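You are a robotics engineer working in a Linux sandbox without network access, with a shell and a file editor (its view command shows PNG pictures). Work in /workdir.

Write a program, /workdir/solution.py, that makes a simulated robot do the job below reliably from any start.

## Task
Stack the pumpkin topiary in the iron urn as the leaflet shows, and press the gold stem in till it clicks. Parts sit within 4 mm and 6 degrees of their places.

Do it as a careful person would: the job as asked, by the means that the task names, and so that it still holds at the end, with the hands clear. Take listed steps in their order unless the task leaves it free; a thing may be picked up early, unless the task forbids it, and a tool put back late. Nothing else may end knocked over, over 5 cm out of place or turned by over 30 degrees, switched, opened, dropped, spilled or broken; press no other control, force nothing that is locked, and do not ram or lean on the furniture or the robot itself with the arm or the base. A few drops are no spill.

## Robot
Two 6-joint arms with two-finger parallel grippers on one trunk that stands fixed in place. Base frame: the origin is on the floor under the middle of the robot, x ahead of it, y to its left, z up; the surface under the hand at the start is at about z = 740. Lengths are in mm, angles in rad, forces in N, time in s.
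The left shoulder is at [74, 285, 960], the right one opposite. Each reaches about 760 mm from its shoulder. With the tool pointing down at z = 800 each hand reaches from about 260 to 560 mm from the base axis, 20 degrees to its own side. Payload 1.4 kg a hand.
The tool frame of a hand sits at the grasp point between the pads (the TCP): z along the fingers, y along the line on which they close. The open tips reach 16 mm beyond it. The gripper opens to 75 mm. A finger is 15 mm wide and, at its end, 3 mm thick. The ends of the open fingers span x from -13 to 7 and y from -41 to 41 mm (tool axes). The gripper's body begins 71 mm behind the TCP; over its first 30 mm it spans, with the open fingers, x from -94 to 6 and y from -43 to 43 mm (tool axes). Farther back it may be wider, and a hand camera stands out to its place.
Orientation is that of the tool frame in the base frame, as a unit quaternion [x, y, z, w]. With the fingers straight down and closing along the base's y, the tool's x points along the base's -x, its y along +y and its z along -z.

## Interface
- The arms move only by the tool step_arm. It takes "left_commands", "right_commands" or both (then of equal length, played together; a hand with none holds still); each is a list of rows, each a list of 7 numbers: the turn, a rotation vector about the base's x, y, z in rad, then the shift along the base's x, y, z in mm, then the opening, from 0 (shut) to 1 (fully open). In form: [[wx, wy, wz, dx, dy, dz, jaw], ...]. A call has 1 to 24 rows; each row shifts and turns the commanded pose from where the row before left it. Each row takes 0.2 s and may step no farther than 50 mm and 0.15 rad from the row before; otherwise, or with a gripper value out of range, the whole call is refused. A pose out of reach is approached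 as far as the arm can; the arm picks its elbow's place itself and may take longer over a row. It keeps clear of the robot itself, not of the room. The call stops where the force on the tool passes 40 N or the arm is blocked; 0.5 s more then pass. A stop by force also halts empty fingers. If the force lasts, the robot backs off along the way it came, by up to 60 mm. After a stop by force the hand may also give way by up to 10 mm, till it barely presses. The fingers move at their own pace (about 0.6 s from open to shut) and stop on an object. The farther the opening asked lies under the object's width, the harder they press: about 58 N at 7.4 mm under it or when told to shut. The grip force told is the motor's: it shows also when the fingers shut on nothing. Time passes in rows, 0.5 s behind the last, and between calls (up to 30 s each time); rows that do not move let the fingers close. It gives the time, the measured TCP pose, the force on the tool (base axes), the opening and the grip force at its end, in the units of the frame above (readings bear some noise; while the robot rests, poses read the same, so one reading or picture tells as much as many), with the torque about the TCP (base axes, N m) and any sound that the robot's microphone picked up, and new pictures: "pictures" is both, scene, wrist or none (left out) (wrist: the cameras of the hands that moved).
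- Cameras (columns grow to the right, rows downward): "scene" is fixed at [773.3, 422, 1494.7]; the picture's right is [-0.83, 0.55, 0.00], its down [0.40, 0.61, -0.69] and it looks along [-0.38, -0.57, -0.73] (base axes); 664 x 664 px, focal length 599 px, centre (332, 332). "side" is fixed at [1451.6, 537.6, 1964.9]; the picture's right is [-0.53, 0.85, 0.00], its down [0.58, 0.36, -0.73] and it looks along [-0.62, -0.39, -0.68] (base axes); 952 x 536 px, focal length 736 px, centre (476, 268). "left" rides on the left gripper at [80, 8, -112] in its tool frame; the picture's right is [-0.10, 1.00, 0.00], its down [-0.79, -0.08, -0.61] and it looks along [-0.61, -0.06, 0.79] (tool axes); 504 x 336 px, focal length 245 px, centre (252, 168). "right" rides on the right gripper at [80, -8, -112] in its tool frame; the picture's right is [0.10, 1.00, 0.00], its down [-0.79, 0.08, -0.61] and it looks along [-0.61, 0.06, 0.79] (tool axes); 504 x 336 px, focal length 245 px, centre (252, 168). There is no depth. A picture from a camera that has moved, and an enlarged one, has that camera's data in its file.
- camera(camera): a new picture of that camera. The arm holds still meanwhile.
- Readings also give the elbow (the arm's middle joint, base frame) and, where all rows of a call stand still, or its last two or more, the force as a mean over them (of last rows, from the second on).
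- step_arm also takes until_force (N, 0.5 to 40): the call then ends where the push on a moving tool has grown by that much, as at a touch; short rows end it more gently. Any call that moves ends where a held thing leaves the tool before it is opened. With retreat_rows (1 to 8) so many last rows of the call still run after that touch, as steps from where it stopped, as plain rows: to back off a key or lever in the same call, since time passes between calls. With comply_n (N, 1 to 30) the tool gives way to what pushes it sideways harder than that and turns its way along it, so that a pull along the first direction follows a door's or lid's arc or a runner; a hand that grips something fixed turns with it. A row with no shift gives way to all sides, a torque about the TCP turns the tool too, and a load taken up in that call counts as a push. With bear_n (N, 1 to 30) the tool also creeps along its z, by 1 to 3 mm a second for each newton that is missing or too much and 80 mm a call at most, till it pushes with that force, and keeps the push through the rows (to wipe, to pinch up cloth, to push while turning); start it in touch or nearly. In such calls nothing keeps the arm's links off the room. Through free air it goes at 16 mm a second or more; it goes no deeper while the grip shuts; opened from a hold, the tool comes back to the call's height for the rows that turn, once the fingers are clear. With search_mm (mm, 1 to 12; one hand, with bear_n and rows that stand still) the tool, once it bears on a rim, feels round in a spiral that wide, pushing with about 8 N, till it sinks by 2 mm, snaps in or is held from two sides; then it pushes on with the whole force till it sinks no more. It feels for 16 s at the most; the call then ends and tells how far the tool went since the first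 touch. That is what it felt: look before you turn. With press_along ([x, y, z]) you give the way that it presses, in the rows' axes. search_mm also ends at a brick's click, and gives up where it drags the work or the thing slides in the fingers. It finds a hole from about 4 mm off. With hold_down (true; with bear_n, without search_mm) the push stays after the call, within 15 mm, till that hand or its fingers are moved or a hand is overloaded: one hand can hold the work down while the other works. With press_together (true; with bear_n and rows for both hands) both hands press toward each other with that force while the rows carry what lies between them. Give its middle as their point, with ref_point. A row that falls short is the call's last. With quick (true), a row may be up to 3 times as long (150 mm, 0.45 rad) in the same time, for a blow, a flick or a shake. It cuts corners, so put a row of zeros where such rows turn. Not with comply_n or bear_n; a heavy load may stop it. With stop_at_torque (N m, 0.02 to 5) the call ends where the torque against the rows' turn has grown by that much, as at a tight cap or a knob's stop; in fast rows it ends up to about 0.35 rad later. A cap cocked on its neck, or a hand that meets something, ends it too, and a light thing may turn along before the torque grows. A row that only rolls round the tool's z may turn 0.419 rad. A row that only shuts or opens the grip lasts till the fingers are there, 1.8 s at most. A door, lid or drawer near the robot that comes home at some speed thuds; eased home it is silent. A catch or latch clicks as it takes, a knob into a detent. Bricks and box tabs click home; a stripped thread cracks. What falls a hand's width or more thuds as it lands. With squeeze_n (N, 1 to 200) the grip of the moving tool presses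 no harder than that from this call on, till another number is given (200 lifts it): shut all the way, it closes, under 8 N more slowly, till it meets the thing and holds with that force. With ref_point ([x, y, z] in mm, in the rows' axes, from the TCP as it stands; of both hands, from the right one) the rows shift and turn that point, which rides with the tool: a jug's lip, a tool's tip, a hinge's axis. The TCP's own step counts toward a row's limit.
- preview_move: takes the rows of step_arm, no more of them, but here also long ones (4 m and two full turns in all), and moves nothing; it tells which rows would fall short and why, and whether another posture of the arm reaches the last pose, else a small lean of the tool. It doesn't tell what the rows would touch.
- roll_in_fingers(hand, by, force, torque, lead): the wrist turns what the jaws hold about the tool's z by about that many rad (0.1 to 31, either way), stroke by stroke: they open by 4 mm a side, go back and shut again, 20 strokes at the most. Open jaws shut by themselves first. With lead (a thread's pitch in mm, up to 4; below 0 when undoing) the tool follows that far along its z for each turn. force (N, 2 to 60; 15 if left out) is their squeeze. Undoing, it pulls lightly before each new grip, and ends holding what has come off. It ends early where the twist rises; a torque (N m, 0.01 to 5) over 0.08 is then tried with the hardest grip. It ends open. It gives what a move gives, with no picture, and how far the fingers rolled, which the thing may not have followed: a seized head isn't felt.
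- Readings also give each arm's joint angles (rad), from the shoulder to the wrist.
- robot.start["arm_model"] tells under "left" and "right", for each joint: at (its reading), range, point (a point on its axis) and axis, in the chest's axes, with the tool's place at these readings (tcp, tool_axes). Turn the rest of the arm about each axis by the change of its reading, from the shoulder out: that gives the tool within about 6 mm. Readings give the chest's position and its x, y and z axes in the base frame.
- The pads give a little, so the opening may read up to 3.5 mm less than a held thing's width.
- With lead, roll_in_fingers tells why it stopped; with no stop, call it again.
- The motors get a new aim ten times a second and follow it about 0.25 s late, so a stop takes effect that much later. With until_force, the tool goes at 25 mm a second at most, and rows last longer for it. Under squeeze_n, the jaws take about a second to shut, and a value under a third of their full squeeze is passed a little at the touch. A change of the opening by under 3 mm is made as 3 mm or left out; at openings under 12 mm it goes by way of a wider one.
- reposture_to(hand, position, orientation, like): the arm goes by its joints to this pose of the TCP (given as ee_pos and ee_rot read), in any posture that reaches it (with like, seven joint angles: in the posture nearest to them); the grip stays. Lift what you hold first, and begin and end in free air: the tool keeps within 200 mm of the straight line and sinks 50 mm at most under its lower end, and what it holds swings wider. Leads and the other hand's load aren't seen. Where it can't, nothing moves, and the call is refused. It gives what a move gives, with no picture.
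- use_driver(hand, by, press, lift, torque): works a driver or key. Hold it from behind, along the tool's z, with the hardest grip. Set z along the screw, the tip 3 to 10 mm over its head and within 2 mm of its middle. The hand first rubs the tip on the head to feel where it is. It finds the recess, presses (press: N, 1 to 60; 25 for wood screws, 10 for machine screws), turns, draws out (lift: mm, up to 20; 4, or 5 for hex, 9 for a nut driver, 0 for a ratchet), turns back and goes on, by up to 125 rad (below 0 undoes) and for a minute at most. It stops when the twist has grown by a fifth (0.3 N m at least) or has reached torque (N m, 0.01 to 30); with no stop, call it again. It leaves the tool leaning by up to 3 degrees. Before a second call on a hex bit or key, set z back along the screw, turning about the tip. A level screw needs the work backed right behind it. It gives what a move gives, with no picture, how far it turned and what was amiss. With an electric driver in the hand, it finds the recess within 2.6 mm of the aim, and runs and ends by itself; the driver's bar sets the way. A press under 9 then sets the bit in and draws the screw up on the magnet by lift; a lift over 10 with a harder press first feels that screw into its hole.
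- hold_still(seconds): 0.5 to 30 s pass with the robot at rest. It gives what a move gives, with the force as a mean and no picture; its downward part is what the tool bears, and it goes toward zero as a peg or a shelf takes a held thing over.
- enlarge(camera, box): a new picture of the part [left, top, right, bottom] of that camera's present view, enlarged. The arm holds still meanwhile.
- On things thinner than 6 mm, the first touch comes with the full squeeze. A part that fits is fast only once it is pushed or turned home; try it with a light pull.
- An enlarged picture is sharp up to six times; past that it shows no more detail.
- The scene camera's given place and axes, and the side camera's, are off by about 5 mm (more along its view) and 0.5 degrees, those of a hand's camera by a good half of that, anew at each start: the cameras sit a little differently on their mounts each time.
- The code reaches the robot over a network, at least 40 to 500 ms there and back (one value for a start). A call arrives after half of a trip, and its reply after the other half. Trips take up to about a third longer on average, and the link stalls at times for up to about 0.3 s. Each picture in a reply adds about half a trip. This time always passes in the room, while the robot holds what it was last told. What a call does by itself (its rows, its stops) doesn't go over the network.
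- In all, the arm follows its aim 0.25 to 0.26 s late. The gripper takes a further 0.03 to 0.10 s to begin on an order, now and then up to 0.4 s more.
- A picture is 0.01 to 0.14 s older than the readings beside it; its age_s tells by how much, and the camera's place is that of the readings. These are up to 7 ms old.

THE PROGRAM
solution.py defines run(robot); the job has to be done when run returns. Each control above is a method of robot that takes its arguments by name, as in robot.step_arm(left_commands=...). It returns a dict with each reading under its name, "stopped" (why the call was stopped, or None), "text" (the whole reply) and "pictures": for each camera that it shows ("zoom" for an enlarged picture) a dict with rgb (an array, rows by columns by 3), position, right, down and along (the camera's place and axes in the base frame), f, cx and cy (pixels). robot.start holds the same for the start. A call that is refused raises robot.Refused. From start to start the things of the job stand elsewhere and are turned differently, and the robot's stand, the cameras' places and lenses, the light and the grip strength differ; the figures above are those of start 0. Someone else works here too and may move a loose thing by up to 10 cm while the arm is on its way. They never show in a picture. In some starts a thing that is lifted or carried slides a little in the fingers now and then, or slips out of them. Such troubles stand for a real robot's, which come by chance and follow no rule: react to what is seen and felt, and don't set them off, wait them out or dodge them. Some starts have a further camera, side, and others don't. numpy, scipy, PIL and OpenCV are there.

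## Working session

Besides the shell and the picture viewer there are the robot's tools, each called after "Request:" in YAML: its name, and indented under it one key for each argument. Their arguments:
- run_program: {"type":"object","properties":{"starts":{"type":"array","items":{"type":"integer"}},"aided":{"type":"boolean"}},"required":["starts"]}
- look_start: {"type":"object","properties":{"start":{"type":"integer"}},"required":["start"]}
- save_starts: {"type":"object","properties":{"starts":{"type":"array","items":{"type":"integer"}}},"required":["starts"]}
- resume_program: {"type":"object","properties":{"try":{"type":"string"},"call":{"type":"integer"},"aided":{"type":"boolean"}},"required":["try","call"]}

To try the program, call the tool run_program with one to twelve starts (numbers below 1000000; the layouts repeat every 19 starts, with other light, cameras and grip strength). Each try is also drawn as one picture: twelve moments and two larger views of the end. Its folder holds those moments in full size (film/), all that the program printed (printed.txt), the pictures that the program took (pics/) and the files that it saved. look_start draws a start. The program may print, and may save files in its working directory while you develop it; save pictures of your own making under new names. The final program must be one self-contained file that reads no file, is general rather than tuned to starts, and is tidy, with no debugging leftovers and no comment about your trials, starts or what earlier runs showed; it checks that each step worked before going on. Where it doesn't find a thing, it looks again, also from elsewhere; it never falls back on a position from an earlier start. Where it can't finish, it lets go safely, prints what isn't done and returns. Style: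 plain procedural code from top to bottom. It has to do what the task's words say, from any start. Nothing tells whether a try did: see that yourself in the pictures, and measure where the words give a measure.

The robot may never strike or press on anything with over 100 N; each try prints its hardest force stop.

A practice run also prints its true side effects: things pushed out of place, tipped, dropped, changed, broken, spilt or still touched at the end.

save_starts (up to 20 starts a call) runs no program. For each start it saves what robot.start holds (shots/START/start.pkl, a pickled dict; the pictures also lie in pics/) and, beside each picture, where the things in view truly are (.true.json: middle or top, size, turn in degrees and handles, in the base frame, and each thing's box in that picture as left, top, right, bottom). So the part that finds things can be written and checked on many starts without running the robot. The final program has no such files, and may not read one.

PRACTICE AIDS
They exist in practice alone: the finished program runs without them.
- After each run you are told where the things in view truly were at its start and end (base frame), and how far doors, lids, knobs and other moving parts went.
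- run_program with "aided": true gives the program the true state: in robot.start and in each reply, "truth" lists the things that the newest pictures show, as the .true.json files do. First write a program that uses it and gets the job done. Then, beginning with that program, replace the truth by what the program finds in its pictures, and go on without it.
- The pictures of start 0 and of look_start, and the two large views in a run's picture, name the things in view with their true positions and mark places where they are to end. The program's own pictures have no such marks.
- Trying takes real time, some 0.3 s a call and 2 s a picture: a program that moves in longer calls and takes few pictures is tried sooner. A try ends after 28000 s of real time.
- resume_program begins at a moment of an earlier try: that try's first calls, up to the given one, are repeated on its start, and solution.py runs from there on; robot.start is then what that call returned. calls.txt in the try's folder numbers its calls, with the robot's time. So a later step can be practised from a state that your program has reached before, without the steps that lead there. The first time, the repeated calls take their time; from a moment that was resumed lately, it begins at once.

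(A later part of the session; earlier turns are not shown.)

```bash
cd /workdir; ls; wc -l parts/* dev/*; cat parts/1_base.py parts/2_shapes.py
```

```text
dev
exp
parts
pics
runs
shots
solution.py
src
start0
v
      127 parts/1_base.py
      152 parts/2_shapes.py
      183 parts/3_estimate.py
      277 parts/4_vision.py
       85 parts/5_find.py
      268 parts/6_plan.py
        0 dev/P.json
    53575 dev/ST.pkl
       18 dev/am.py
       40 dev/c1.py
     1812 dev/col.pkl
       11 dev/f1.py
       14 dev/f2.py
       21 dev/f3.py
       17 dev/f4.py
       26 dev/g1.py
        8 dev/g2.py
       15 dev/g3.py
        8 dev/g4.py
      134 dev/geo.py
       31 dev/lib.py
       11 dev/ls.py
       11 dev/ls2.py
        9 dev/m.py
       36 dev/o4.txt
       36 dev/o8.txt
       27 dev/p1.py
       27 dev/sf.py
       73 dev/shape.py
    25994 dev/st_006_start4.pkl
    39942 dev/st_006_start8.pkl
       36 dev/stations.py
        5 dev/t1.py
        9 dev/t2.py
       27 dev/t3.py
       34 dev/t4.py
       12 dev/t5.py
       10 dev/t6.py
       10 dev/vw.py
   123131 total
"""Stack the pumpkin topiary in its iron urn and press the gold stem in till it clicks.

The arms' readings are degrees off, so the program keeps one joint estimate (a Kalman filter)
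of the arms' errors, the cameras' places and the parts' poses. It refines that estimate by
fitting the parts' outlines to its pictures, and plans each grasp and path against it.
Lengths are in mm, angles in rad, and a pose is a 4 x 4 matrix.
"""
import cv2
import numpy as np
from numpy.linalg import inv, norm
from scipy.spatial import ConvexHull
from scipy.spatial.transform import Rotation

DEG = np.pi / 180
TABLE = 740.0
SIDE = {"left": 1.0, "right": -1.0}
OTHER = {"left": "right", "right": "left"}
X, Y, Z = 0, 1, 2


# ---------------------------------------------------------------- geometry

def pose(rotation, position):
    result = np.eye(4)
    result[:3, :3], result[:3, 3] = rotation, position
    return result


def shift(x=0.0, y=0.0, z=0.0):
    """A pure shift; arrays give a stack of poses."""
    offset = np.stack(np.broadcast_arrays(x, y, z), -1)
    result = np.zeros(offset.shape[:-1] + (4, 4)) + np.eye(4)
    result[..., :3, 3] = offset
    return result


def spin(axis, angle):
    """A pure turn about X, Y or Z; an array gives a stack of poses."""
    result = np.zeros(np.shape(angle) + (4, 4)) + np.eye(4)
    i, j = (axis + 1) % 3, (axis + 2) % 3
    result[..., i, i] = result[..., j, j] = np.cos(angle)
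    result[..., j, i], result[..., i, j] = np.sin(angle), -np.sin(angle)
    return result


def carry(frame, points):
    """Points given in a frame (or a stack of frames), seen from outside it."""
    return np.asarray(points) @ np.swapaxes(frame[..., :3, :3], -1, -2) + frame[..., None, :3, 3]


def nudged(start, step):
    """The pose shifted by step[:3] and turned about its own origin by step[3:]."""
    return pose(Rotation.from_rotvec(step[3:]).as_matrix() @ start[:3, :3], start[:3, 3] + step[:3])


def gap(start, end):
    """The step that nudges one pose onto another."""
    turn = Rotation.from_matrix(end[:3, :3] @ start[:3, :3].T).as_rotvec()
    return np.r_[end[:3, 3] - start[:3, 3], turn]


def heading(frame):
    return np.arctan2(frame[1, 0], frame[0, 0])


def lean(frame):
    return np.arccos(np.clip(frame[..., 2, 2], -1, 1))


def crossing(vector):
    x, y, z = vector
    return np.array([[0, -z, y], [z, 0, -x], [-y, x, 0]])


def grid(*axes):
    """All combinations of the values, as one flat array for each axis."""
    return [values.ravel() for values in np.meshgrid(*axes, indexing="ij")]


# ---------------------------------------------------------------- the arms

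DOWN = np.diag([-1.0, 1.0, -1.0, 1.0])
UPPER_ARM, FOREARM, FOREARM_RISE, WRIST = 264.0, 245.0, 60.0, 74.0
FLANGE = shift(-44, 0, -166.3) @ DOWN
JOINT_AXES = (Z, Y, Y, Y, X, Z)
JOINT_LOW = np.array([-2.0, -1.5, 0.36, -1.535, -1.4, -2.059])
JOINT_HIGH = np.array([2.0, 2.059, 3.0, 1.535, 1.4, 2.059])
FULL_OPENING = 75.0


def shoulder(hand):
    return shift(60, 300 * SIDE[hand], 960)


def link_frames(joints):
    """The frames of the six links and of the tool, from the shoulder."""
    mounts = (shift(), shift(20), shift(0, 0, UPPER_ARM) @ spin(Y, -np.pi / 2),
              shift(FOREARM, 0, FOREARM_RISE) @ spin(Y, -np.pi / 2), shift(0, 0, -WRIST), shift())
    frames = [np.eye(4)]
    for i, (mount, axis) in enumerate(zip(mounts, JOINT_AXES)):
        frames.append(frames[-1] @ mount @ spin(axis, joints[..., i]))
    return np.stack(frames[1:] + [frames[-1] @ FLANGE], -3)


def solve_joints(tool):
    """The joint angles that put the tool at a pose given from the shoulder; NaN if too far."""
    wrist = tool @ inv(FLANGE)
    x, y, z = np.moveaxis(wrist[..., :3, 3], -1, 0)
    swing = np.arctan2(y, x)
    local = spin(Z, -swing) @ wrist
    pitch = np.arctan2(local[..., 0, 2], local[..., 2, 2])
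    out, up = np.hypot(x, y) - 20 + WRIST * np.sin(pitch), z + WRIST * np.cos(pitch)
    fore = np.hypot(FOREARM, FOREARM_RISE)
    cosine = (out ** 2 + up ** 2 - UPPER_ARM ** 2 - fore ** 2) / (2 * UPPER_ARM * fore)
    bend = np.arccos(np.where(np.abs(cosine) <= 1, cosine, np.nan))
    lift = np.arctan2(out, up) - np.arctan2(fore * np.sin(bend), UPPER_ARM + fore * cosine)
    elbow = bend + np.arctan2(FOREARM_RISE, FOREARM)
    return np.stack([swing, lift, elbow, pitch + np.pi - lift - elbow,
                     -np.arcsin(np.clip(local[..., 1, 2], -1, 1)),
                     np.arctan2(local[..., 1, 0], local[..., 1, 1])], -1)


def spare(joints):
    """How far the joints are from their nearest limit; below zero if out of reach."""
    return np.nan_to_num(np.minimum(joints - JOINT_LOW, JOINT_HIGH - joints).min(-1), nan=-1.0)


# ---------------------------------------------------------------- shapes

def skin(rings, creases=(), plain=(), painted=None):
    """A closed mesh over a stack of rings.

    Its outline is fitted to pictures, except on the plain bands; the creases are rings that
    show even inside the outline; the painted bands (all, if not told) have the thing's colour.
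    """
    count, around = rings.shape[:2]
    band, step = grid(np.arange(count - 1), np.arange(around))
    a, b = band * around + step, band * around + (step + 1) % around
    faces = np.r_[np.c_[a, b, b + around], np.c_[a, b + around, a + around]]
    upper = len(a)
    edges = np.r_[np.c_[b, b + around, a, upper + b], np.c_[a, b + around, upper + a, a],
                  np.c_[a, b, a, upper + a - around]]
    used = ~np.isin(band, plain)
    crease = np.r_[np.zeros(2 * upper, bool), np.isin(band, creases)]
    keep = crease | np.r_[used, used, used & (band > 0) & ~np.isin(band - 1, plain)]
    paint = np.tile(used if painted is None else np.isin(band, painted), 3)
    return {"points": rings.reshape(-1, 3), "faces": faces, "edges": edges[keep],
            "crease": crease[keep], "paint": paint[keep]}


def joined(*meshes):
    points = np.cumsum([0] + [len(mesh["points"]) for mesh in meshes])
    faces = np.cumsum([0] + [len(mesh["faces"]) for mesh in meshes])
    offsets = {"faces": points, "edges": np.c_[points, points, faces, faces]}
    return {key: np.concatenate([mesh[key] + offsets[key][i] if key in offsets else mesh[key]
                                 for i, mesh in enumerate(meshes)]) for key in meshes[0]}


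def lathe(profile, around=48):
    """Rings of a round shape, from (radius, height) pairs."""
    radius, height = np.array(profile, float).T
    radius, angle = np.maximum(radius, 0.05), np.arange(around) * 2 * np.pi / around
    return np.stack([np.outer(radius, np.cos(angle)), np.outer(radius, np.sin(angle)),
                     np.outer(height, np.ones(around))], -1)


def slab(sections):
    """Rings of a closed shape, from rectangles given as (x0, x1, y0, y1, z)."""
    rings = np.array([[(x1, y1, z), (x0, y1, z), (x0, y0, z), (x1, y0, z)]
                      for x0, x1, y0, y1, z in sections], float)
    first, last = (0.99 * ring.mean(0) + 0.01 * ring for ring in (rings[0], rings[-1]))
    return np.r_[[first], rings, [last]]


def block(half_x, half_y, bottom, top):
    return slab([(-half_x, half_x, -half_y, half_y, z) for z in (bottom, top)])


def urn_mesh():
    bowl = [(0, 12), (33, 12), (33, 16), (16, 28), (16, 40), (34, 55), (42, 72), (43, 89.5),
            (49.8, 89.5), (49.8, 92.6), (44, 92.6), (44, 92), (41.6, 92), (40.6, 93.5), (36, 95.9),
            (22, 97.2), (6, 97.8), (5.05, 96.8), (5.05, 80), (0, 80)]
    return joined(skin(lathe(bowl, 60), creases=[12, 17], plain=[*range(7), 10, 11, 17, 18],
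                       painted=range(12, 16)),
                  skin(block(41.7, 41.7, 0, 14.6), painted=()))


def collar_mesh(radius):
    hub = [(5.6, 0), (18.2, 0), (18.2, 12), (16.5, 14), (5.9, 14), (5.6, 13.2), (5.6, 0)]
    half = np.array([(1, 0), (0.752, 0.126), (0.745, 0.22), (0.471, 0.135), (0.576, 0.309),
                     (0.531, 0.386), (0.3, 0.347), (0, 0.15)]) * (radius - 15) + (15, 0)
    rim = np.c_[np.r_[half[:0:-1] * (1, -1), half], np.full(15, 2.55)]
    core = 0.99 * np.array([0.3 * radius + 10.5, 0, 2.55]) + 0.01 * rim
    pieces = [skin(lathe(hub, 36), creases=[5], plain=[0, 5], painted=())]
    for angle in np.arange(6) * 60 * DEG:
        leaf = skin(carry(spin(Z, angle), [core - (0, 0, 0.3), rim, core + (0, 0, 0.3)]))
        ends = leaf["edges"][:, :2]
        outer = ((ends >= 17) & (ends <= 27)).all(1)
        pieces.append({**leaf, **{key: leaf[key][outer] for key in ("edges", "crease", "paint")}})
    return joined(*pieces)


def pumpkin_mesh(radius, height, hole):
    side = np.array([(0.3, 0), (0.556, 0.02), (0.674, 0.059), (0.777, 0.117), (0.865, 0.191),
                     (0.934, 0.28), (0.981, 0.387), (1, 0.5), (0.987, 0.604), (0.947, 0.698),
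                     (0.885, 0.783), (0.801, 0.86), (0.688, 0.927), (0.558, 0.977), (0.426, 1),
                     (0.305, 1)]) * (radius, height)
    bore = [(hole, height - 0.7), (hole - 0.5, height - 2), (hole - 0.5, height - 12)]
    rings = lathe(np.r_[[(0, 1)], side, bore, [(0, height - 12)]], 60)
    rings[1:17, :, :2] *= 1 - np.tile([0, 0.013, 0.042, 0.089, 0.042, 0.013], 10)[:, None]
    return skin(rings, creases=[17], plain=[17, 18, 19])


PEG = 12.0
STEM_SECTIONS = np.array([
    (0, -PEG, 0.05, 0), (0, -PEG, 2.5, 0), (0, 0.7 - PEG, 3.2, 0), (0, 0, 3.2, 0), (0, 0, 10, 0),
    (0, 2.2, 10, 0), (0, 2.3, 8.5, 0), (0, 8, 6.5, 0), (0.6, 15, 5.7, 0.15), (2.2, 22, 5.2, 0.35),
    (5.5, 28, 4.9, 0.6), (10.5, 33, 4.7, 0.85), (10.5, 33, 0.05, 0.85)])


def stem_mesh(sections):
    """The stem from its round sections, given as (x, z, radius, slant)."""
    return skin(np.array([carry(shift(x, 0, z) @ spin(Y, slant), lathe([(radius, 0)], 20)[0])
                          for x, z, radius, slant in sections]))


FINGER_SECTIONS = np.array([(-94, 6.6, 2.8, 27, -62), (-50.3, 6.6, 1.9, 18, -38),
                            (-28.9, 6.6, 1, 7.2, -12.4), (-6.8, 6.6, 0, 2.4, 14),
                            (-4.6, 5.6, 0.4, 2.3, 15.5)])


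def fingers_mesh(opening):
    """Both fingers in the tool frame; only their tapered ends are fitted."""
    x0, x1, inner, outer, z = FINGER_SECTIONS.T
    inner, outer = inner + opening / 2, outer + opening / 2
    return joined(*[skin(slab(np.c_[x0, x1, y0, y1, z]), plain=[0, 1])
                    for y0, y1 in ((inner, outer), (-outer, -inner))])


LEAFLET_FACE = spin(X, -27 * DEG)
MESHES = {
    "urn": urn_mesh(),
    "red collar": collar_mesh(59.0),
    "yellow collar": collar_mesh(53.1),
    "brown collar": collar_mesh(46.7),
    "orange pumpkin": pumpkin_mesh(32.5, 52, 5.3),
    "white pumpkin": pumpkin_mesh(28.0, 46, 5.3),
    "green pumpkin": pumpkin_mesh(23.4, 40, 3.8),
    "dowel holder": skin(block(79.7, 24.8, 0, 21.6)),
    "stem rest": skin(lathe([(4, 0), (20, 0), (20, 15.7), (4, 15.7), (4, 0)]), [3], [3]),
    "gold stem": stem_mesh(STEM_SECTIONS),
    "leaflet": skin(carry(LEAFLET_FACE, block(210, 1, 0, 297))),
}
DOWELS = ("first dowel", "second dowel", "third dowel")
for dowel in DOWELS:
    MESHES[dowel] = skin(lathe([(0, 0), (3.3, 0), (4.9, 1.6), (4.9, 45.4), (3.3, 47), (0, 47)], 24))


def arm_balls(hand, opening):
    """Balls that cover an arm, as rows of (link, x, y, z, radius); link 6 is the tool."""
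    finger = [(-3.5, 1.4, 13.5, 1.8), (5, 1.4, 13.5, 1.8), (-15, 2.7, 0, 3), (-5, 2.7, 2, 3),
              (4, 2.7, 0, 3), (-27, 4.3, -14, 4.5), (-12, 4.3, -14, 4.5), (3, 4.3, -14, 4.5),
              (-41, 8, -32, 9), (-20, 8, -32, 9), (0, 8, -32, 9), (-60, 14, -56, 16),
              (-33, 14, -56, 16), (-6, 14, -56, 16), (-82, 14, -66, 17)]
    balls = [(6, x, side * (y + opening / 2), z, r) for x, y, z, r in finger for side in (1, -1)]
    balls += [(6, x, y, -82, 22) for x in (-76, -44, -12) for y in (-28, 0, 28)]
    balls += [(6, x, 6 * SIDE[hand], -126, 12) for x in (10, 35, 60)]
    balls += [(6, 88, 9 * SIDE[hand], -122, 15), (6, -47, 0, -115, 40), (6, -44, 0, -145, 36),
              (6, -44, 0, -175, 42), (3, 0, 0, 0, 50), (3, 0, 0, -37, 45), (3, 45, 0, -74, 45)]
    balls += [(2, x, 0, 60, 42) for x in (20, 75, 130, 185)]
    balls += [(2, 0, 0, 0, 50)] + [(1, 0, 0, z, 45) for z in (66, 132, 198)]
    return np.array(balls)


GRIPPER_BODY = skin(slab([(-94, 6, -44, 44, z) for z in (-95, -66)]))
PLATFORM, PLATFORM_HALF = shift(40, 0, 840), (120, 430, 30)
PLATFORM_MESH = skin(block(120, 430, -30, 30))
```

```bash
cd /workdir; cat parts/3_estimate.py parts/4_vision.py
```

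```text
# ---------------------------------------------------------------- the joint estimate

THINGS = tuple(MESHES)
CAMERAS = ("scene", "side", "left", "right")
TOOL = {hand: hand + " tool" for hand in SIDE}
UNKNOWNS = THINGS + CAMERAS + tuple(f"{hand} {part}" for hand in SIDE
                                    for part in ("base", "joints", "sag", "tool"))
SLOT = {name: slice(6 * i, 6 * i + 6) for i, name in enumerate(UNKNOWNS)}

now = {}        # the robot and its latest readings
lenses = {}     # camera -> the focal length, centre and size of its whole picture
poses = {}      # frame -> its pose in its parent; things that are not found yet have none
parents = {}    # frame -> the frame that carries it, or None for the room
errors = {}     # an arm's joint offsets, and how much its joints sag under weight
covariance = np.zeros((6 * len(UNKNOWNS),) * 2)


def doubt(across, along, tilt, turn):
    """Standard deviations of a pose: mm across and along z, degrees of tilt and of turn."""
    return np.array([across, across, along, tilt * DEG, tilt * DEG, turn * DEG])


TOOL_PLAY = doubt(0.55, 0.55, 0.2, 0.2)


def loosen(name, deviations):
    covariance[SLOT[name], SLOT[name]] += np.diag(np.square(deviations))


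def assume(name, local, parent, deviations):
    """Start a frame's estimate afresh."""
    poses[name], parents[name] = local, parent
    covariance[SLOT[name]] = covariance[:, SLOT[name]] = 0
    loosen(name, deviations)


def camera_pose(picture):
    u, _, v = np.linalg.svd(np.c_[picture["right"], picture["down"], picture["along"]])
    return pose(u @ v, picture["position"])


def read_pose(hand):
    return pose(Rotation.from_quat(now[hand + "_ee_rot"]).as_matrix(), now[hand + "_ee_pos"])


def read_joints(hand):
    """The joint angles as read; the tool's pose tells them with more digits than the list."""
    listed = np.array(now[hand + "_joint angles"])[[0, 1, 3, 4, 5, 6]] - (0, 0, 0, 0, np.pi / 2, 0)
    listed *= (-SIDE[hand], 1, 1, 1, SIDE[hand], SIDE[hand])
    solved = solve_joints(inv(shoulder(hand)) @ read_pose(hand))
    return solved if np.abs(solved - listed).max() < 0.03 else listed


def begin(robot):
    for table in (now, lenses, poses, parents, errors):
        table.clear()
    covariance[:] = 0
    now.update(robot.start, robot=robot)
    for camera, picture in robot.start["pictures"].items():
        lenses[camera] = {"f": picture["f"], "centre": np.array([picture["cx"], picture["cy"]]),
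                          "size": np.array(picture["rgb"].shape[1::-1])}
        if camera in SIDE:
            mount = inv(read_pose(camera)) @ camera_pose(picture)
            assume(camera, mount, TOOL[camera], doubt(3, 3.5, 0.35, 0.35))
        else:
            assume(camera, camera_pose(picture), None, doubt(6, 7, 0.5, 0.5))
    for hand in SIDE:
        assume(hand + " base", shoulder(hand), None, doubt(8, 8, 1.0, 0.5))
        assume(TOOL[hand], np.eye(4), hand + " base", TOOL_PLAY)
        errors[hand + " joints"], errors[hand + " sag"] = np.zeros(6), np.zeros(6)
        loosen(hand + " joints", np.array([1.2, 1.5, 1.5, 3, 2.5, 4.5]) * DEG)
        loosen(hand + " sag", np.array([0, 0.5, 0.5, 1, 1, 0]) * DEG)


def take_readings(reply):
    """Note a reply. What is known of a tool's play fades as the tool moves on."""
    before = {hand: read_pose(hand) for hand in SIDE}
    now.update(reply)
    for hand, tool in TOOL.items():
        step = gap(before[hand], read_pose(hand))
        moved = norm(step[:3]) + 250 * norm(step[3:])
        if moved > 1:
            kept = np.exp(-moved / 200) * 0.97
            poses[tool] = nudged(np.eye(4), kept * gap(np.eye(4), poses[tool]))
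            covariance[SLOT[tool]] *= kept
            covariance[:, SLOT[tool]] *= kept
            loosen(tool, TOOL_PLAY * np.sqrt(1 - kept ** 2))
    return reply


def joint_axes(links):
    return np.stack([links[..., i, :3, axis] for i, axis in enumerate(JOINT_AXES)], -2)


def levers(joints):
    """The lever of the gripper's weight about each joint, in units of 300 mm."""
    links = link_frames(joints)
    arms = carry(links[..., 6, :, :], [(-44, 0, -100)]) - links[..., :6, :3, 3]
    return np.cross(arms, joint_axes(links))[..., 2] / 300


def joint_error(hand, joints):
    return errors[hand + " joints"] + errors[hand + " sag"] * levers(joints)


def true_links(hand, joints):
    return poses[hand + " base"] @ link_frames(joints + joint_error(hand, joints))


def joints_for(hand, tool):
    """The joint readings at which the tool truly stands at this pose."""
    true = solve_joints(inv(poses[hand + " base"]) @ tool @ inv(poses[TOOL[hand]]))
    return true - joint_error(hand, true - errors[hand + " joints"])


def twist_of(parent, frame):
    """How a frame's six unknowns move it in the room, as a twist about the room's origin."""
    axes = parent[:3, :3]
    return np.block([[axes, crossing(frame[:3, 3]) @ axes], [np.zeros((3, 3)), axes]])


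def locate(name):
    """A frame's pose in the room, and its twist for a change of each unknown."""
    if name is None:
        return np.eye(4), np.zeros((6, len(covariance)))
    parent, twists = locate(parents[name])
    if name in TOOL.values():
        hand = name.split()[0]
        joints = read_joints(hand)
        links = true_links(hand, joints)
        axes, parent = joint_axes(links), links[6]
        twists[:, SLOT[hand + " joints"]] = np.c_[np.cross(links[:6, :3, 3], axes), axes].T
        twists[:, SLOT[hand + " sag"]] = twists[:, SLOT[hand + " joints"]] * levers(joints)
    frame = parent @ poses[name]
    twists[:, SLOT[name]] = twist_of(parent, frame)
    return frame, twists


def where(name):
    return locate(name)[0]


def relative(name, reference):
    """A frame's pose in another one, and the nudge it gets from a change of each unknown."""
    (frame, twists), (base, base_twists) = locate(name), locate(reference)
    return inv(base) @ frame, inv(twist_of(base, frame)) @ (twists - base_twists)


def hand_over(name, parent):
    """From now on the thing moves with another parent; it stays where it is."""
    poses[name], nudges = relative(name, parent)
    parents[name] = parent
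    covariance[SLOT[name]] = nudges @ covariance
    covariance[:, SLOT[name]] = covariance @ nudges.T


def absorb(name, reference, seen, weight, pull, noise):
    """Take in a measured relative pose, given by its fit's normal equations at `seen`."""
    applied = np.zeros(len(covariance))
    for _ in range(3):
        expected, nudges = relative(name, reference)
        spread = covariance @ nudges.T
        soften = inv(np.eye(6) + weight @ (nudges @ spread + noise))
        total = spread @ soften @ (weight @ (gap(expected, seen) + nudges @ applied) + pull)
        for frame in poses:
            poses[frame] = nudged(poses[frame], (total - applied)[SLOT[frame]])
        for key in errors:
            errors[key] += (total - applied)[SLOT[key]]
        applied = total
    learned = spread @ soften @ weight @ spread.T
    covariance[:] -= (learned + learned.T) / 2


def found():
    return [name for name in THINGS if name in poses]


def balls_at(hand, joints, balls):
    """The centres of an arm's balls in the room, for one posture or a stack of them."""
    frames = true_links(hand, joints)[..., balls[:, 0].astype(int), :, :]
    return (frames[..., :3, :3] @ balls[:, 1:4, None])[..., 0] + frames[..., :3, 3]


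# ---------------------------------------------------------------- pictures

# Hues as (log red/green, log blue/green), counted from a neutral grey.
GREY_FROM_TABLE = np.array([0.11, -0.08])
HUES = {"urn": (-0.08, -0.4), "red": (0.75, -0.21), "yellow": (0.2, -0.66),
        "brown": (0.3, -0.27), "orange": (0.53, -0.57), "green": (-0.11, -0.24),
        "gold": (0.22, -0.48), "wood": (0.19, -0.33)}


def snapshot(camera, box=None):
    """A new picture, whole or enlarged, prepared for edges and colours."""
    if box is None:
        shot = take_readings(now["robot"].camera(camera=camera))["pictures"][camera]
    else:
        shot = take_readings(now["robot"].enlarge(camera=camera, box=box))["pictures"]["zoom"]
    logs = np.log(cv2.GaussianBlur(shot["rgb"].astype(np.float32), (0, 0), 0.8) + 12)
    light = logs.mean(2, keepdims=True)
    picture = {"camera": camera, "f": shot["f"], "centre": np.array([shot["cx"], shot["cy"]]),
               "size": np.array(logs.shape[1::-1]), "contrast": 2 * logs - 1.4 * light,
               "colour": np.dstack([logs[..., ::2] - logs[..., 1:2], light]), "tints": {}}
    if "table" not in lenses[camera]:
        colours = picture["colour"].reshape(-1, 3)
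        blue = colours[:, 1] - colours[:, 0]
        lenses[camera]["table"] = np.median(colours[blue > np.percentile(blue, 93) - 0.06], 0)
    picture["colour"] -= lenses[camera]["table"]
    return picture


def paint_of(name):
    first = name.split()[0]
    return ("dark" if name in TOOL.values() else "white" if first in ("white", "leaflet")
            else first if first in HUES else "wood")


def tint(picture, paint):
    """For each pixel, how well it matches a colour, from 0 to 1."""
    if paint not in picture["tints"]:
        hue, light = picture["colour"][..., :2] - GREY_FROM_TABLE, picture["colour"][..., 2]
        if paint in HUES:
            a, b = HUES[paint]
            length = np.hypot(a, b)
            misfit = np.hypot((hue @ (a, b) / length ** 2 - 1) / 0.3,
                              hue @ (b, -a) / length / (0.03 + 0.07 * length))
        elif paint == "white":
            misfit = np.hypot(norm(hue - (0.03, -0.06), axis=2) / 0.06, np.minimum(light, 0) / 0.3)
        elif paint == "dark":
            misfit = np.hypot(norm(hue, axis=2) / 0.1, np.maximum(light + 0.8, 0) / 0.2)
        else:
            misfit = norm(hue + GREY_FROM_TABLE, axis=2) / 0.04
        picture["tints"][paint] = np.minimum(1.6 * np.exp(-misfit ** 2 / 2), 1).astype(np.float32)
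    return picture["tints"][paint]


def project(lens, points):
    return points[..., :2] / np.maximum(points[..., 2:], 1) * lens["f"] + lens["centre"]


def in_view(lens, pixels, border=0):
    return ((pixels > border) & (pixels < lens["size"] - border)).all(-1)


def sample(image, pixels):
    """The image's values at an array (rows, columns, 2) of places."""
    return cv2.remap(image, (pixels - 0.5).astype(np.float32), None, cv2.INTER_LINEAR)


def mesh_of(name):
    return MESHES[name] if name in MESHES else fingers_mesh(now[name.split()[0] + "_opening"])


def scenery(camera):
    """All that can block a camera's view, in its frame: named meshes, and the arms' balls."""
    into = inv(where(camera))
    solids = [(name, mesh_of(name), into @ where(name)) for name in found() + list(TOOL.values())]
    solids += [(None, GRIPPER_BODY, into @ where(tool)) for tool in TOOL.values()]
    solids.append((None, PLATFORM_MESH, into @ PLATFORM))
    balls = []
    for hand in SIDE:
        thick = arm_balls(hand, 0)
        thick = thick[thick[:, 4] > 30]
        balls.append(np.c_[carry(into, balls_at(hand, read_joints(hand), thick)), thick[:, 4]])
    return [(name, carry(frame, mesh["points"]), mesh["faces"])
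            for name, mesh, frame in solids], np.vstack(balls)


def pass_balls(points, balls):
    """Which of the sight lines to these points run through one of the balls."""
    share = np.clip(points @ balls[:, :3].T / (points ** 2).sum(1, keepdims=True), 0, 1)
    return (norm(share[..., None] * points[:, None] - balls[:, :3], axis=2) < balls[:, 3]).any(1)


def pass_mesh(points, corners, faces):
    """Which of the sight lines to these points run through a mesh."""
    middle = corners.mean(0)
    near = pass_balls(points, np.r_[middle, norm(corners - middle, axis=1).max()][None])
    if near.any():
        triangles = corners[faces]
        duals = np.cross(triangles[:, [1, 2, 0]], triangles[:, [2, 0, 1]])
        volume = (triangles[:, 0] * duals[:, 0]).sum(1)
        duals = (duals[volume < 0] / volume[volume < 0, None, None]).astype(np.float32)
        a, b, c = (points[near].astype(np.float32) @ duals[:, i].T for i in range(3))
        near[near] = ((a > 0) & (b > 0) & (c > 0) & (a + b + c > 1)).any(1)
    return near


def outline(picture, name, seen, blockers):
    """Points on the visible outline of a thing at a pose in the camera's frame, or None."""
    mesh = mesh_of(name)
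    corners = carry(seen, mesh["points"])
    pixels = project(picture, corners)
    if corners[:, 2].min() < 20 or not in_view(picture, pixels).any():
        return None
    a, b, c = pixels[mesh["faces"]].transpose(1, 2, 0)
    front = (b - a)[0] * (c - a)[1] < (b - a)[1] * (c - a)[0]
    first, second = front[mesh["edges"][:, 2:]].T
    drawn = (first != second) | (mesh["crease"] & first)
    ends = np.where(first[:, None], mesh["edges"][:, :2], mesh["edges"][:, 1::-1])[drawn]
    runs = pixels[ends[:, 1]] - pixels[ends[:, 0]]
    lengths = norm(runs, axis=1) + 1e-9
    pitch = max(2.5, lengths.sum() / 320)
    marks = np.arange(pitch / 2, lengths.sum(), pitch)
    edge = np.searchsorted(np.cumsum(lengths), marks)
    share = ((np.cumsum(lengths)[edge] - marks) / lengths[edge])[:, None]
    points = corners[ends[edge, 0]] * share + corners[ends[edge, 1]] * (1 - share)
    normals = np.c_[-runs[edge, 1], runs[edge, 0]] / lengths[edge, None]
    probes = (points + np.c_[0.03 * normals, np.zeros(len(edge))]) * (1 - 1 / points[:, 2:])
    shown = ~pass_mesh(probes, corners, mesh["faces"])
    possible = shown.sum()
    shown &= in_view(picture, project(picture, points), 4) & ~pass_balls(probes, blockers[1])
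    for other, other_corners, faces in blockers[0]:
        if other != name and shown.any():
            shown[shown] = ~pass_mesh(probes[shown], other_corners, faces)
    if shown.sum() < max(16, 0.15 * possible):
        return None
    return {"points": carry(inv(seen), points[shown]), "normals": normals[shown],
            "paint": mesh["paint"][drawn][edge][shown], "share": shown.sum() / possible}


def search(picture, name, line, expected, spread):
    """Slide the outline over the picture to where it best encloses the thing's colour."""
    points = carry(expected, line["points"])
    middle = points.mean(0)
    scale = picture["f"] / middle[2]
    to_pixels = scale * np.c_[np.eye(2), -middle[:2] / middle[2]]
    to_pixels = np.c_[to_pixels, -to_pixels @ crossing(middle - expected[:3, 3])]
    cell = max(1.0, 0.7 * scale)
    blur = to_pixels @ spread @ to_pixels.T
    reach = int(min(3.5 * np.sqrt(np.diag(blur).max()) / cell, 110))
    if line["paint"].sum() < 12 or reach < 3:
        return 0.0, expected
    inset = max(1.5, 2.0 * scale)
    pad = reach + 4
    small = cv2.resize(tint(picture, paint_of(name)), None, fx=1 / cell, fy=1 / cell,
                       interpolation=cv2.INTER_AREA)
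    small = np.pad(small, pad)
    pixels, normals = project(picture, points)[line["paint"]], line["normals"][line["paint"]]
    score = np.zeros((2 * reach + 1,) * 2, np.float32)
    for sign in (1, -1):
        for u, v in ((pixels - sign * inset * normals) / cell).astype(int) + pad - reach:
            score += sign / len(pixels) * small[v:v + len(score), u:u + len(score)]
    offsets = cell * np.c_[tuple(grid(*[np.arange(-reach, reach + 1)] * 2)[::-1])]
    settle = inv(blur + np.eye(2) * cell ** 2 / 4)
    score = score.ravel() - 0.01 * (offsets @ settle * offsets).sum(1)
    best = score.argmax()
    return score[best], nudged(expected, spread @ to_pixels.T @ settle @ offsets[best])


def find_edges(picture, pixels, normals, width):
    """The offset along each normal to the likeliest edge, and how clear that edge is."""
    steps = np.arange(-int(2.5 * width + 4), int(2.5 * width + 4) + 1.0)
    lines = pixels[:, None] + normals[:, None] * steps[:, None]
    sideways = (normals[:, ::-1] * (-1, 1))[:, None]
    profile = sum(sample(picture["contrast"], lines + k * sideways) for k in (-1.2, 0, 1.2)) / 3
    slope = norm(profile[:, 2:] - profile[:, :-2], axis=2)
    before, peak, after = slope[:, :-2], slope[:, 1:-1], slope[:, 2:]
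    merit = np.minimum(peak, 0.5) * (peak > before) * (peak >= after)
    merit = merit * np.exp(-(steps[2:-2] / width) ** 2 / 2)
    best = np.arange(len(pixels)), merit.argmax(1)
    fine = (before - after)[best] / (2 * (before + after - 2 * peak)[best] - 1e-9)
    return steps[2:-2][best[1]] + np.clip(fine, -0.5, 0.5), np.clip(merit[best] / 0.13 - 0.3, 0, 1)


def fit_outline(picture, name, seen, expected, spread, blockers):
    """Draw a thing's outline onto the picture's edges; tells how well it lies there."""
    scale = picture["f"] / seen[2, 3]
    size = np.ptp(mesh_of(name)["points"], axis=0).max()
    final = max(0.9, 0.3 * scale)
    first = scale * (0.7 + size / 2 * np.sqrt(np.diag(spread)[3:].max()))
    for count, width in enumerate(np.geomspace(np.clip(first, 2 * final, 12), final, 8)):
        if count in (0, 4):
            line = outline(picture, name, seen, blockers)
            if line is None:
                return None
        points, normals = carry(seen, line["points"]), line["normals"]
        pixels = project(picture, points)
        offset, clarity = find_edges(picture, pixels, normals, 1.3 * width)
        push = np.c_[normals, -(normals * points[:, :2]).sum(1) / points[:, 2]]
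        push *= picture["f"] / points[:, 2:]
        rows = np.c_[push, np.cross(points - seen[:3, 3], push)]
        trust = clarity / (width ** 2 + offset ** 2) * min(1, 150 / len(offset))
        weight, pull = rows.T @ (rows * trust[:, None]), rows.T @ (trust * offset)
        linearised, so_far = seen, gap(expected, seen)
        total = spread @ np.linalg.solve(np.eye(6) + weight @ spread, pull + weight @ so_far)
        seen = nudged(expected, total)
    inside = (pixels - max(1.5, 1.5 * scale) * normals)[line["paint"]]
    colour = sample(tint(picture, paint_of(name)), inside[None]).mean() if len(inside) > 11 else 1
    return {"support": (clarity * np.exp(-(offset / final) ** 2 / 2)).mean(), "colour": colour,
            "surprise": total @ np.linalg.solve(spread, total), "share": line["share"],
            "measured": (linearised, weight, pull)}


def model_noise(picture, name, seen):
    """What no fit gets rid of: slight errors of shape, and blur that looks like size."""
    distance = norm(seen[:3, 3])
    ray, size = seen[:3, 3] / distance, np.ptp(mesh_of(name)["points"], axis=0).max()
    slip = 0.1 + 0.15 * distance / picture["f"]
    noise = np.diag([slip ** 2] * 3 + [(0.003 + slip / size) ** 2] * 3)
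    noise[:3, :3] += np.outer(ray, ray) * (1.5 * distance * slip / size) ** 2
    return noise


def sight(picture, name, guesses=None, support=0.4):
    """Look for a thing where it is expected, or at each guess, and refine the estimate by it."""
    camera, before, starts = picture["camera"], poses[name], []
    blockers = scenery(camera)
    for guess in guesses or [before]:
        poses[name] = guess
        expected, nudges = relative(name, camera)
        line = outline(picture, name, expected, blockers)
        if line is not None:
            noise = model_noise(picture, name, expected)
            spread = nudges @ covariance @ nudges.T + noise
            starts.append((*search(picture, name, line, expected, spread),
                           expected, spread, guess, noise))
    fits = []
    for _, seen, expected, spread, guess, noise in sorted(starts, key=lambda s: -s[0])[:6]:
        fit = fit_outline(picture, name, seen, expected, spread, blockers)
        if fit and fit["support"] > support and fit["colour"] > 0.35 and fit["surprise"] < 30:
            fits.append((fit, guess, noise))
    poses[name] = before
    if fits:
        fit, poses[name], noise = max(fits, key=lambda entry: entry[0]["support"])
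        absorb(name, camera, *fit["measured"], noise)
    return bool(fits)


def sight_all(picture, last=()):
    """Refine the estimate by all the things that show large enough; returns their names."""
    into, sizes = inv(where(picture["camera"])), {}
    for name in found():
        pixels = project(picture, carry(into @ where(name), MESHES[name]["points"]))
        if name != "leaflet" and in_view(picture, pixels).mean() > 0.25:
            sizes[name] = np.ptp(pixels, axis=0).max()
    order = sorted(sizes, key=lambda name: (name in last, -sizes[name]))
    return {name for name in order if sizes[name] > 28 and sight(picture, name)}


def box_around(camera, points, margin):
    """The part of a camera's view that shows these points with a margin in mm, or None."""
    lens, points = lenses[camera], carry(inv(where(camera)), points)
    pixels = project(lens, points)
    if points[:, 2].min() < 20 or in_view(lens, pixels).mean() < 0.3:
        return None
    scale = lens["f"] / points[:, 2].mean()
    half = np.ptp(pixels, axis=0) / 2 + margin * scale
    half = lens["size"] / 2 * min(1, max((2 * half / lens["size"]).max(), 1 / 6, scale / 5))
    middle = np.clip((pixels.min(0) + pixels.max(0)) / 2, half, lens["size"] - half)
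    return [int(value) for value in np.r_[middle - half, middle + half].round()]


def look(camera, *names, margin=15):
    """Take a close picture of these things and refine the estimate; returns what was seen."""
    points = np.vstack([carry(where(name), MESHES[name]["points"]) for name in names])
    box = box_around(camera, points, margin)
    return set() if box is None else sight_all(snapshot(camera, box), names)
```

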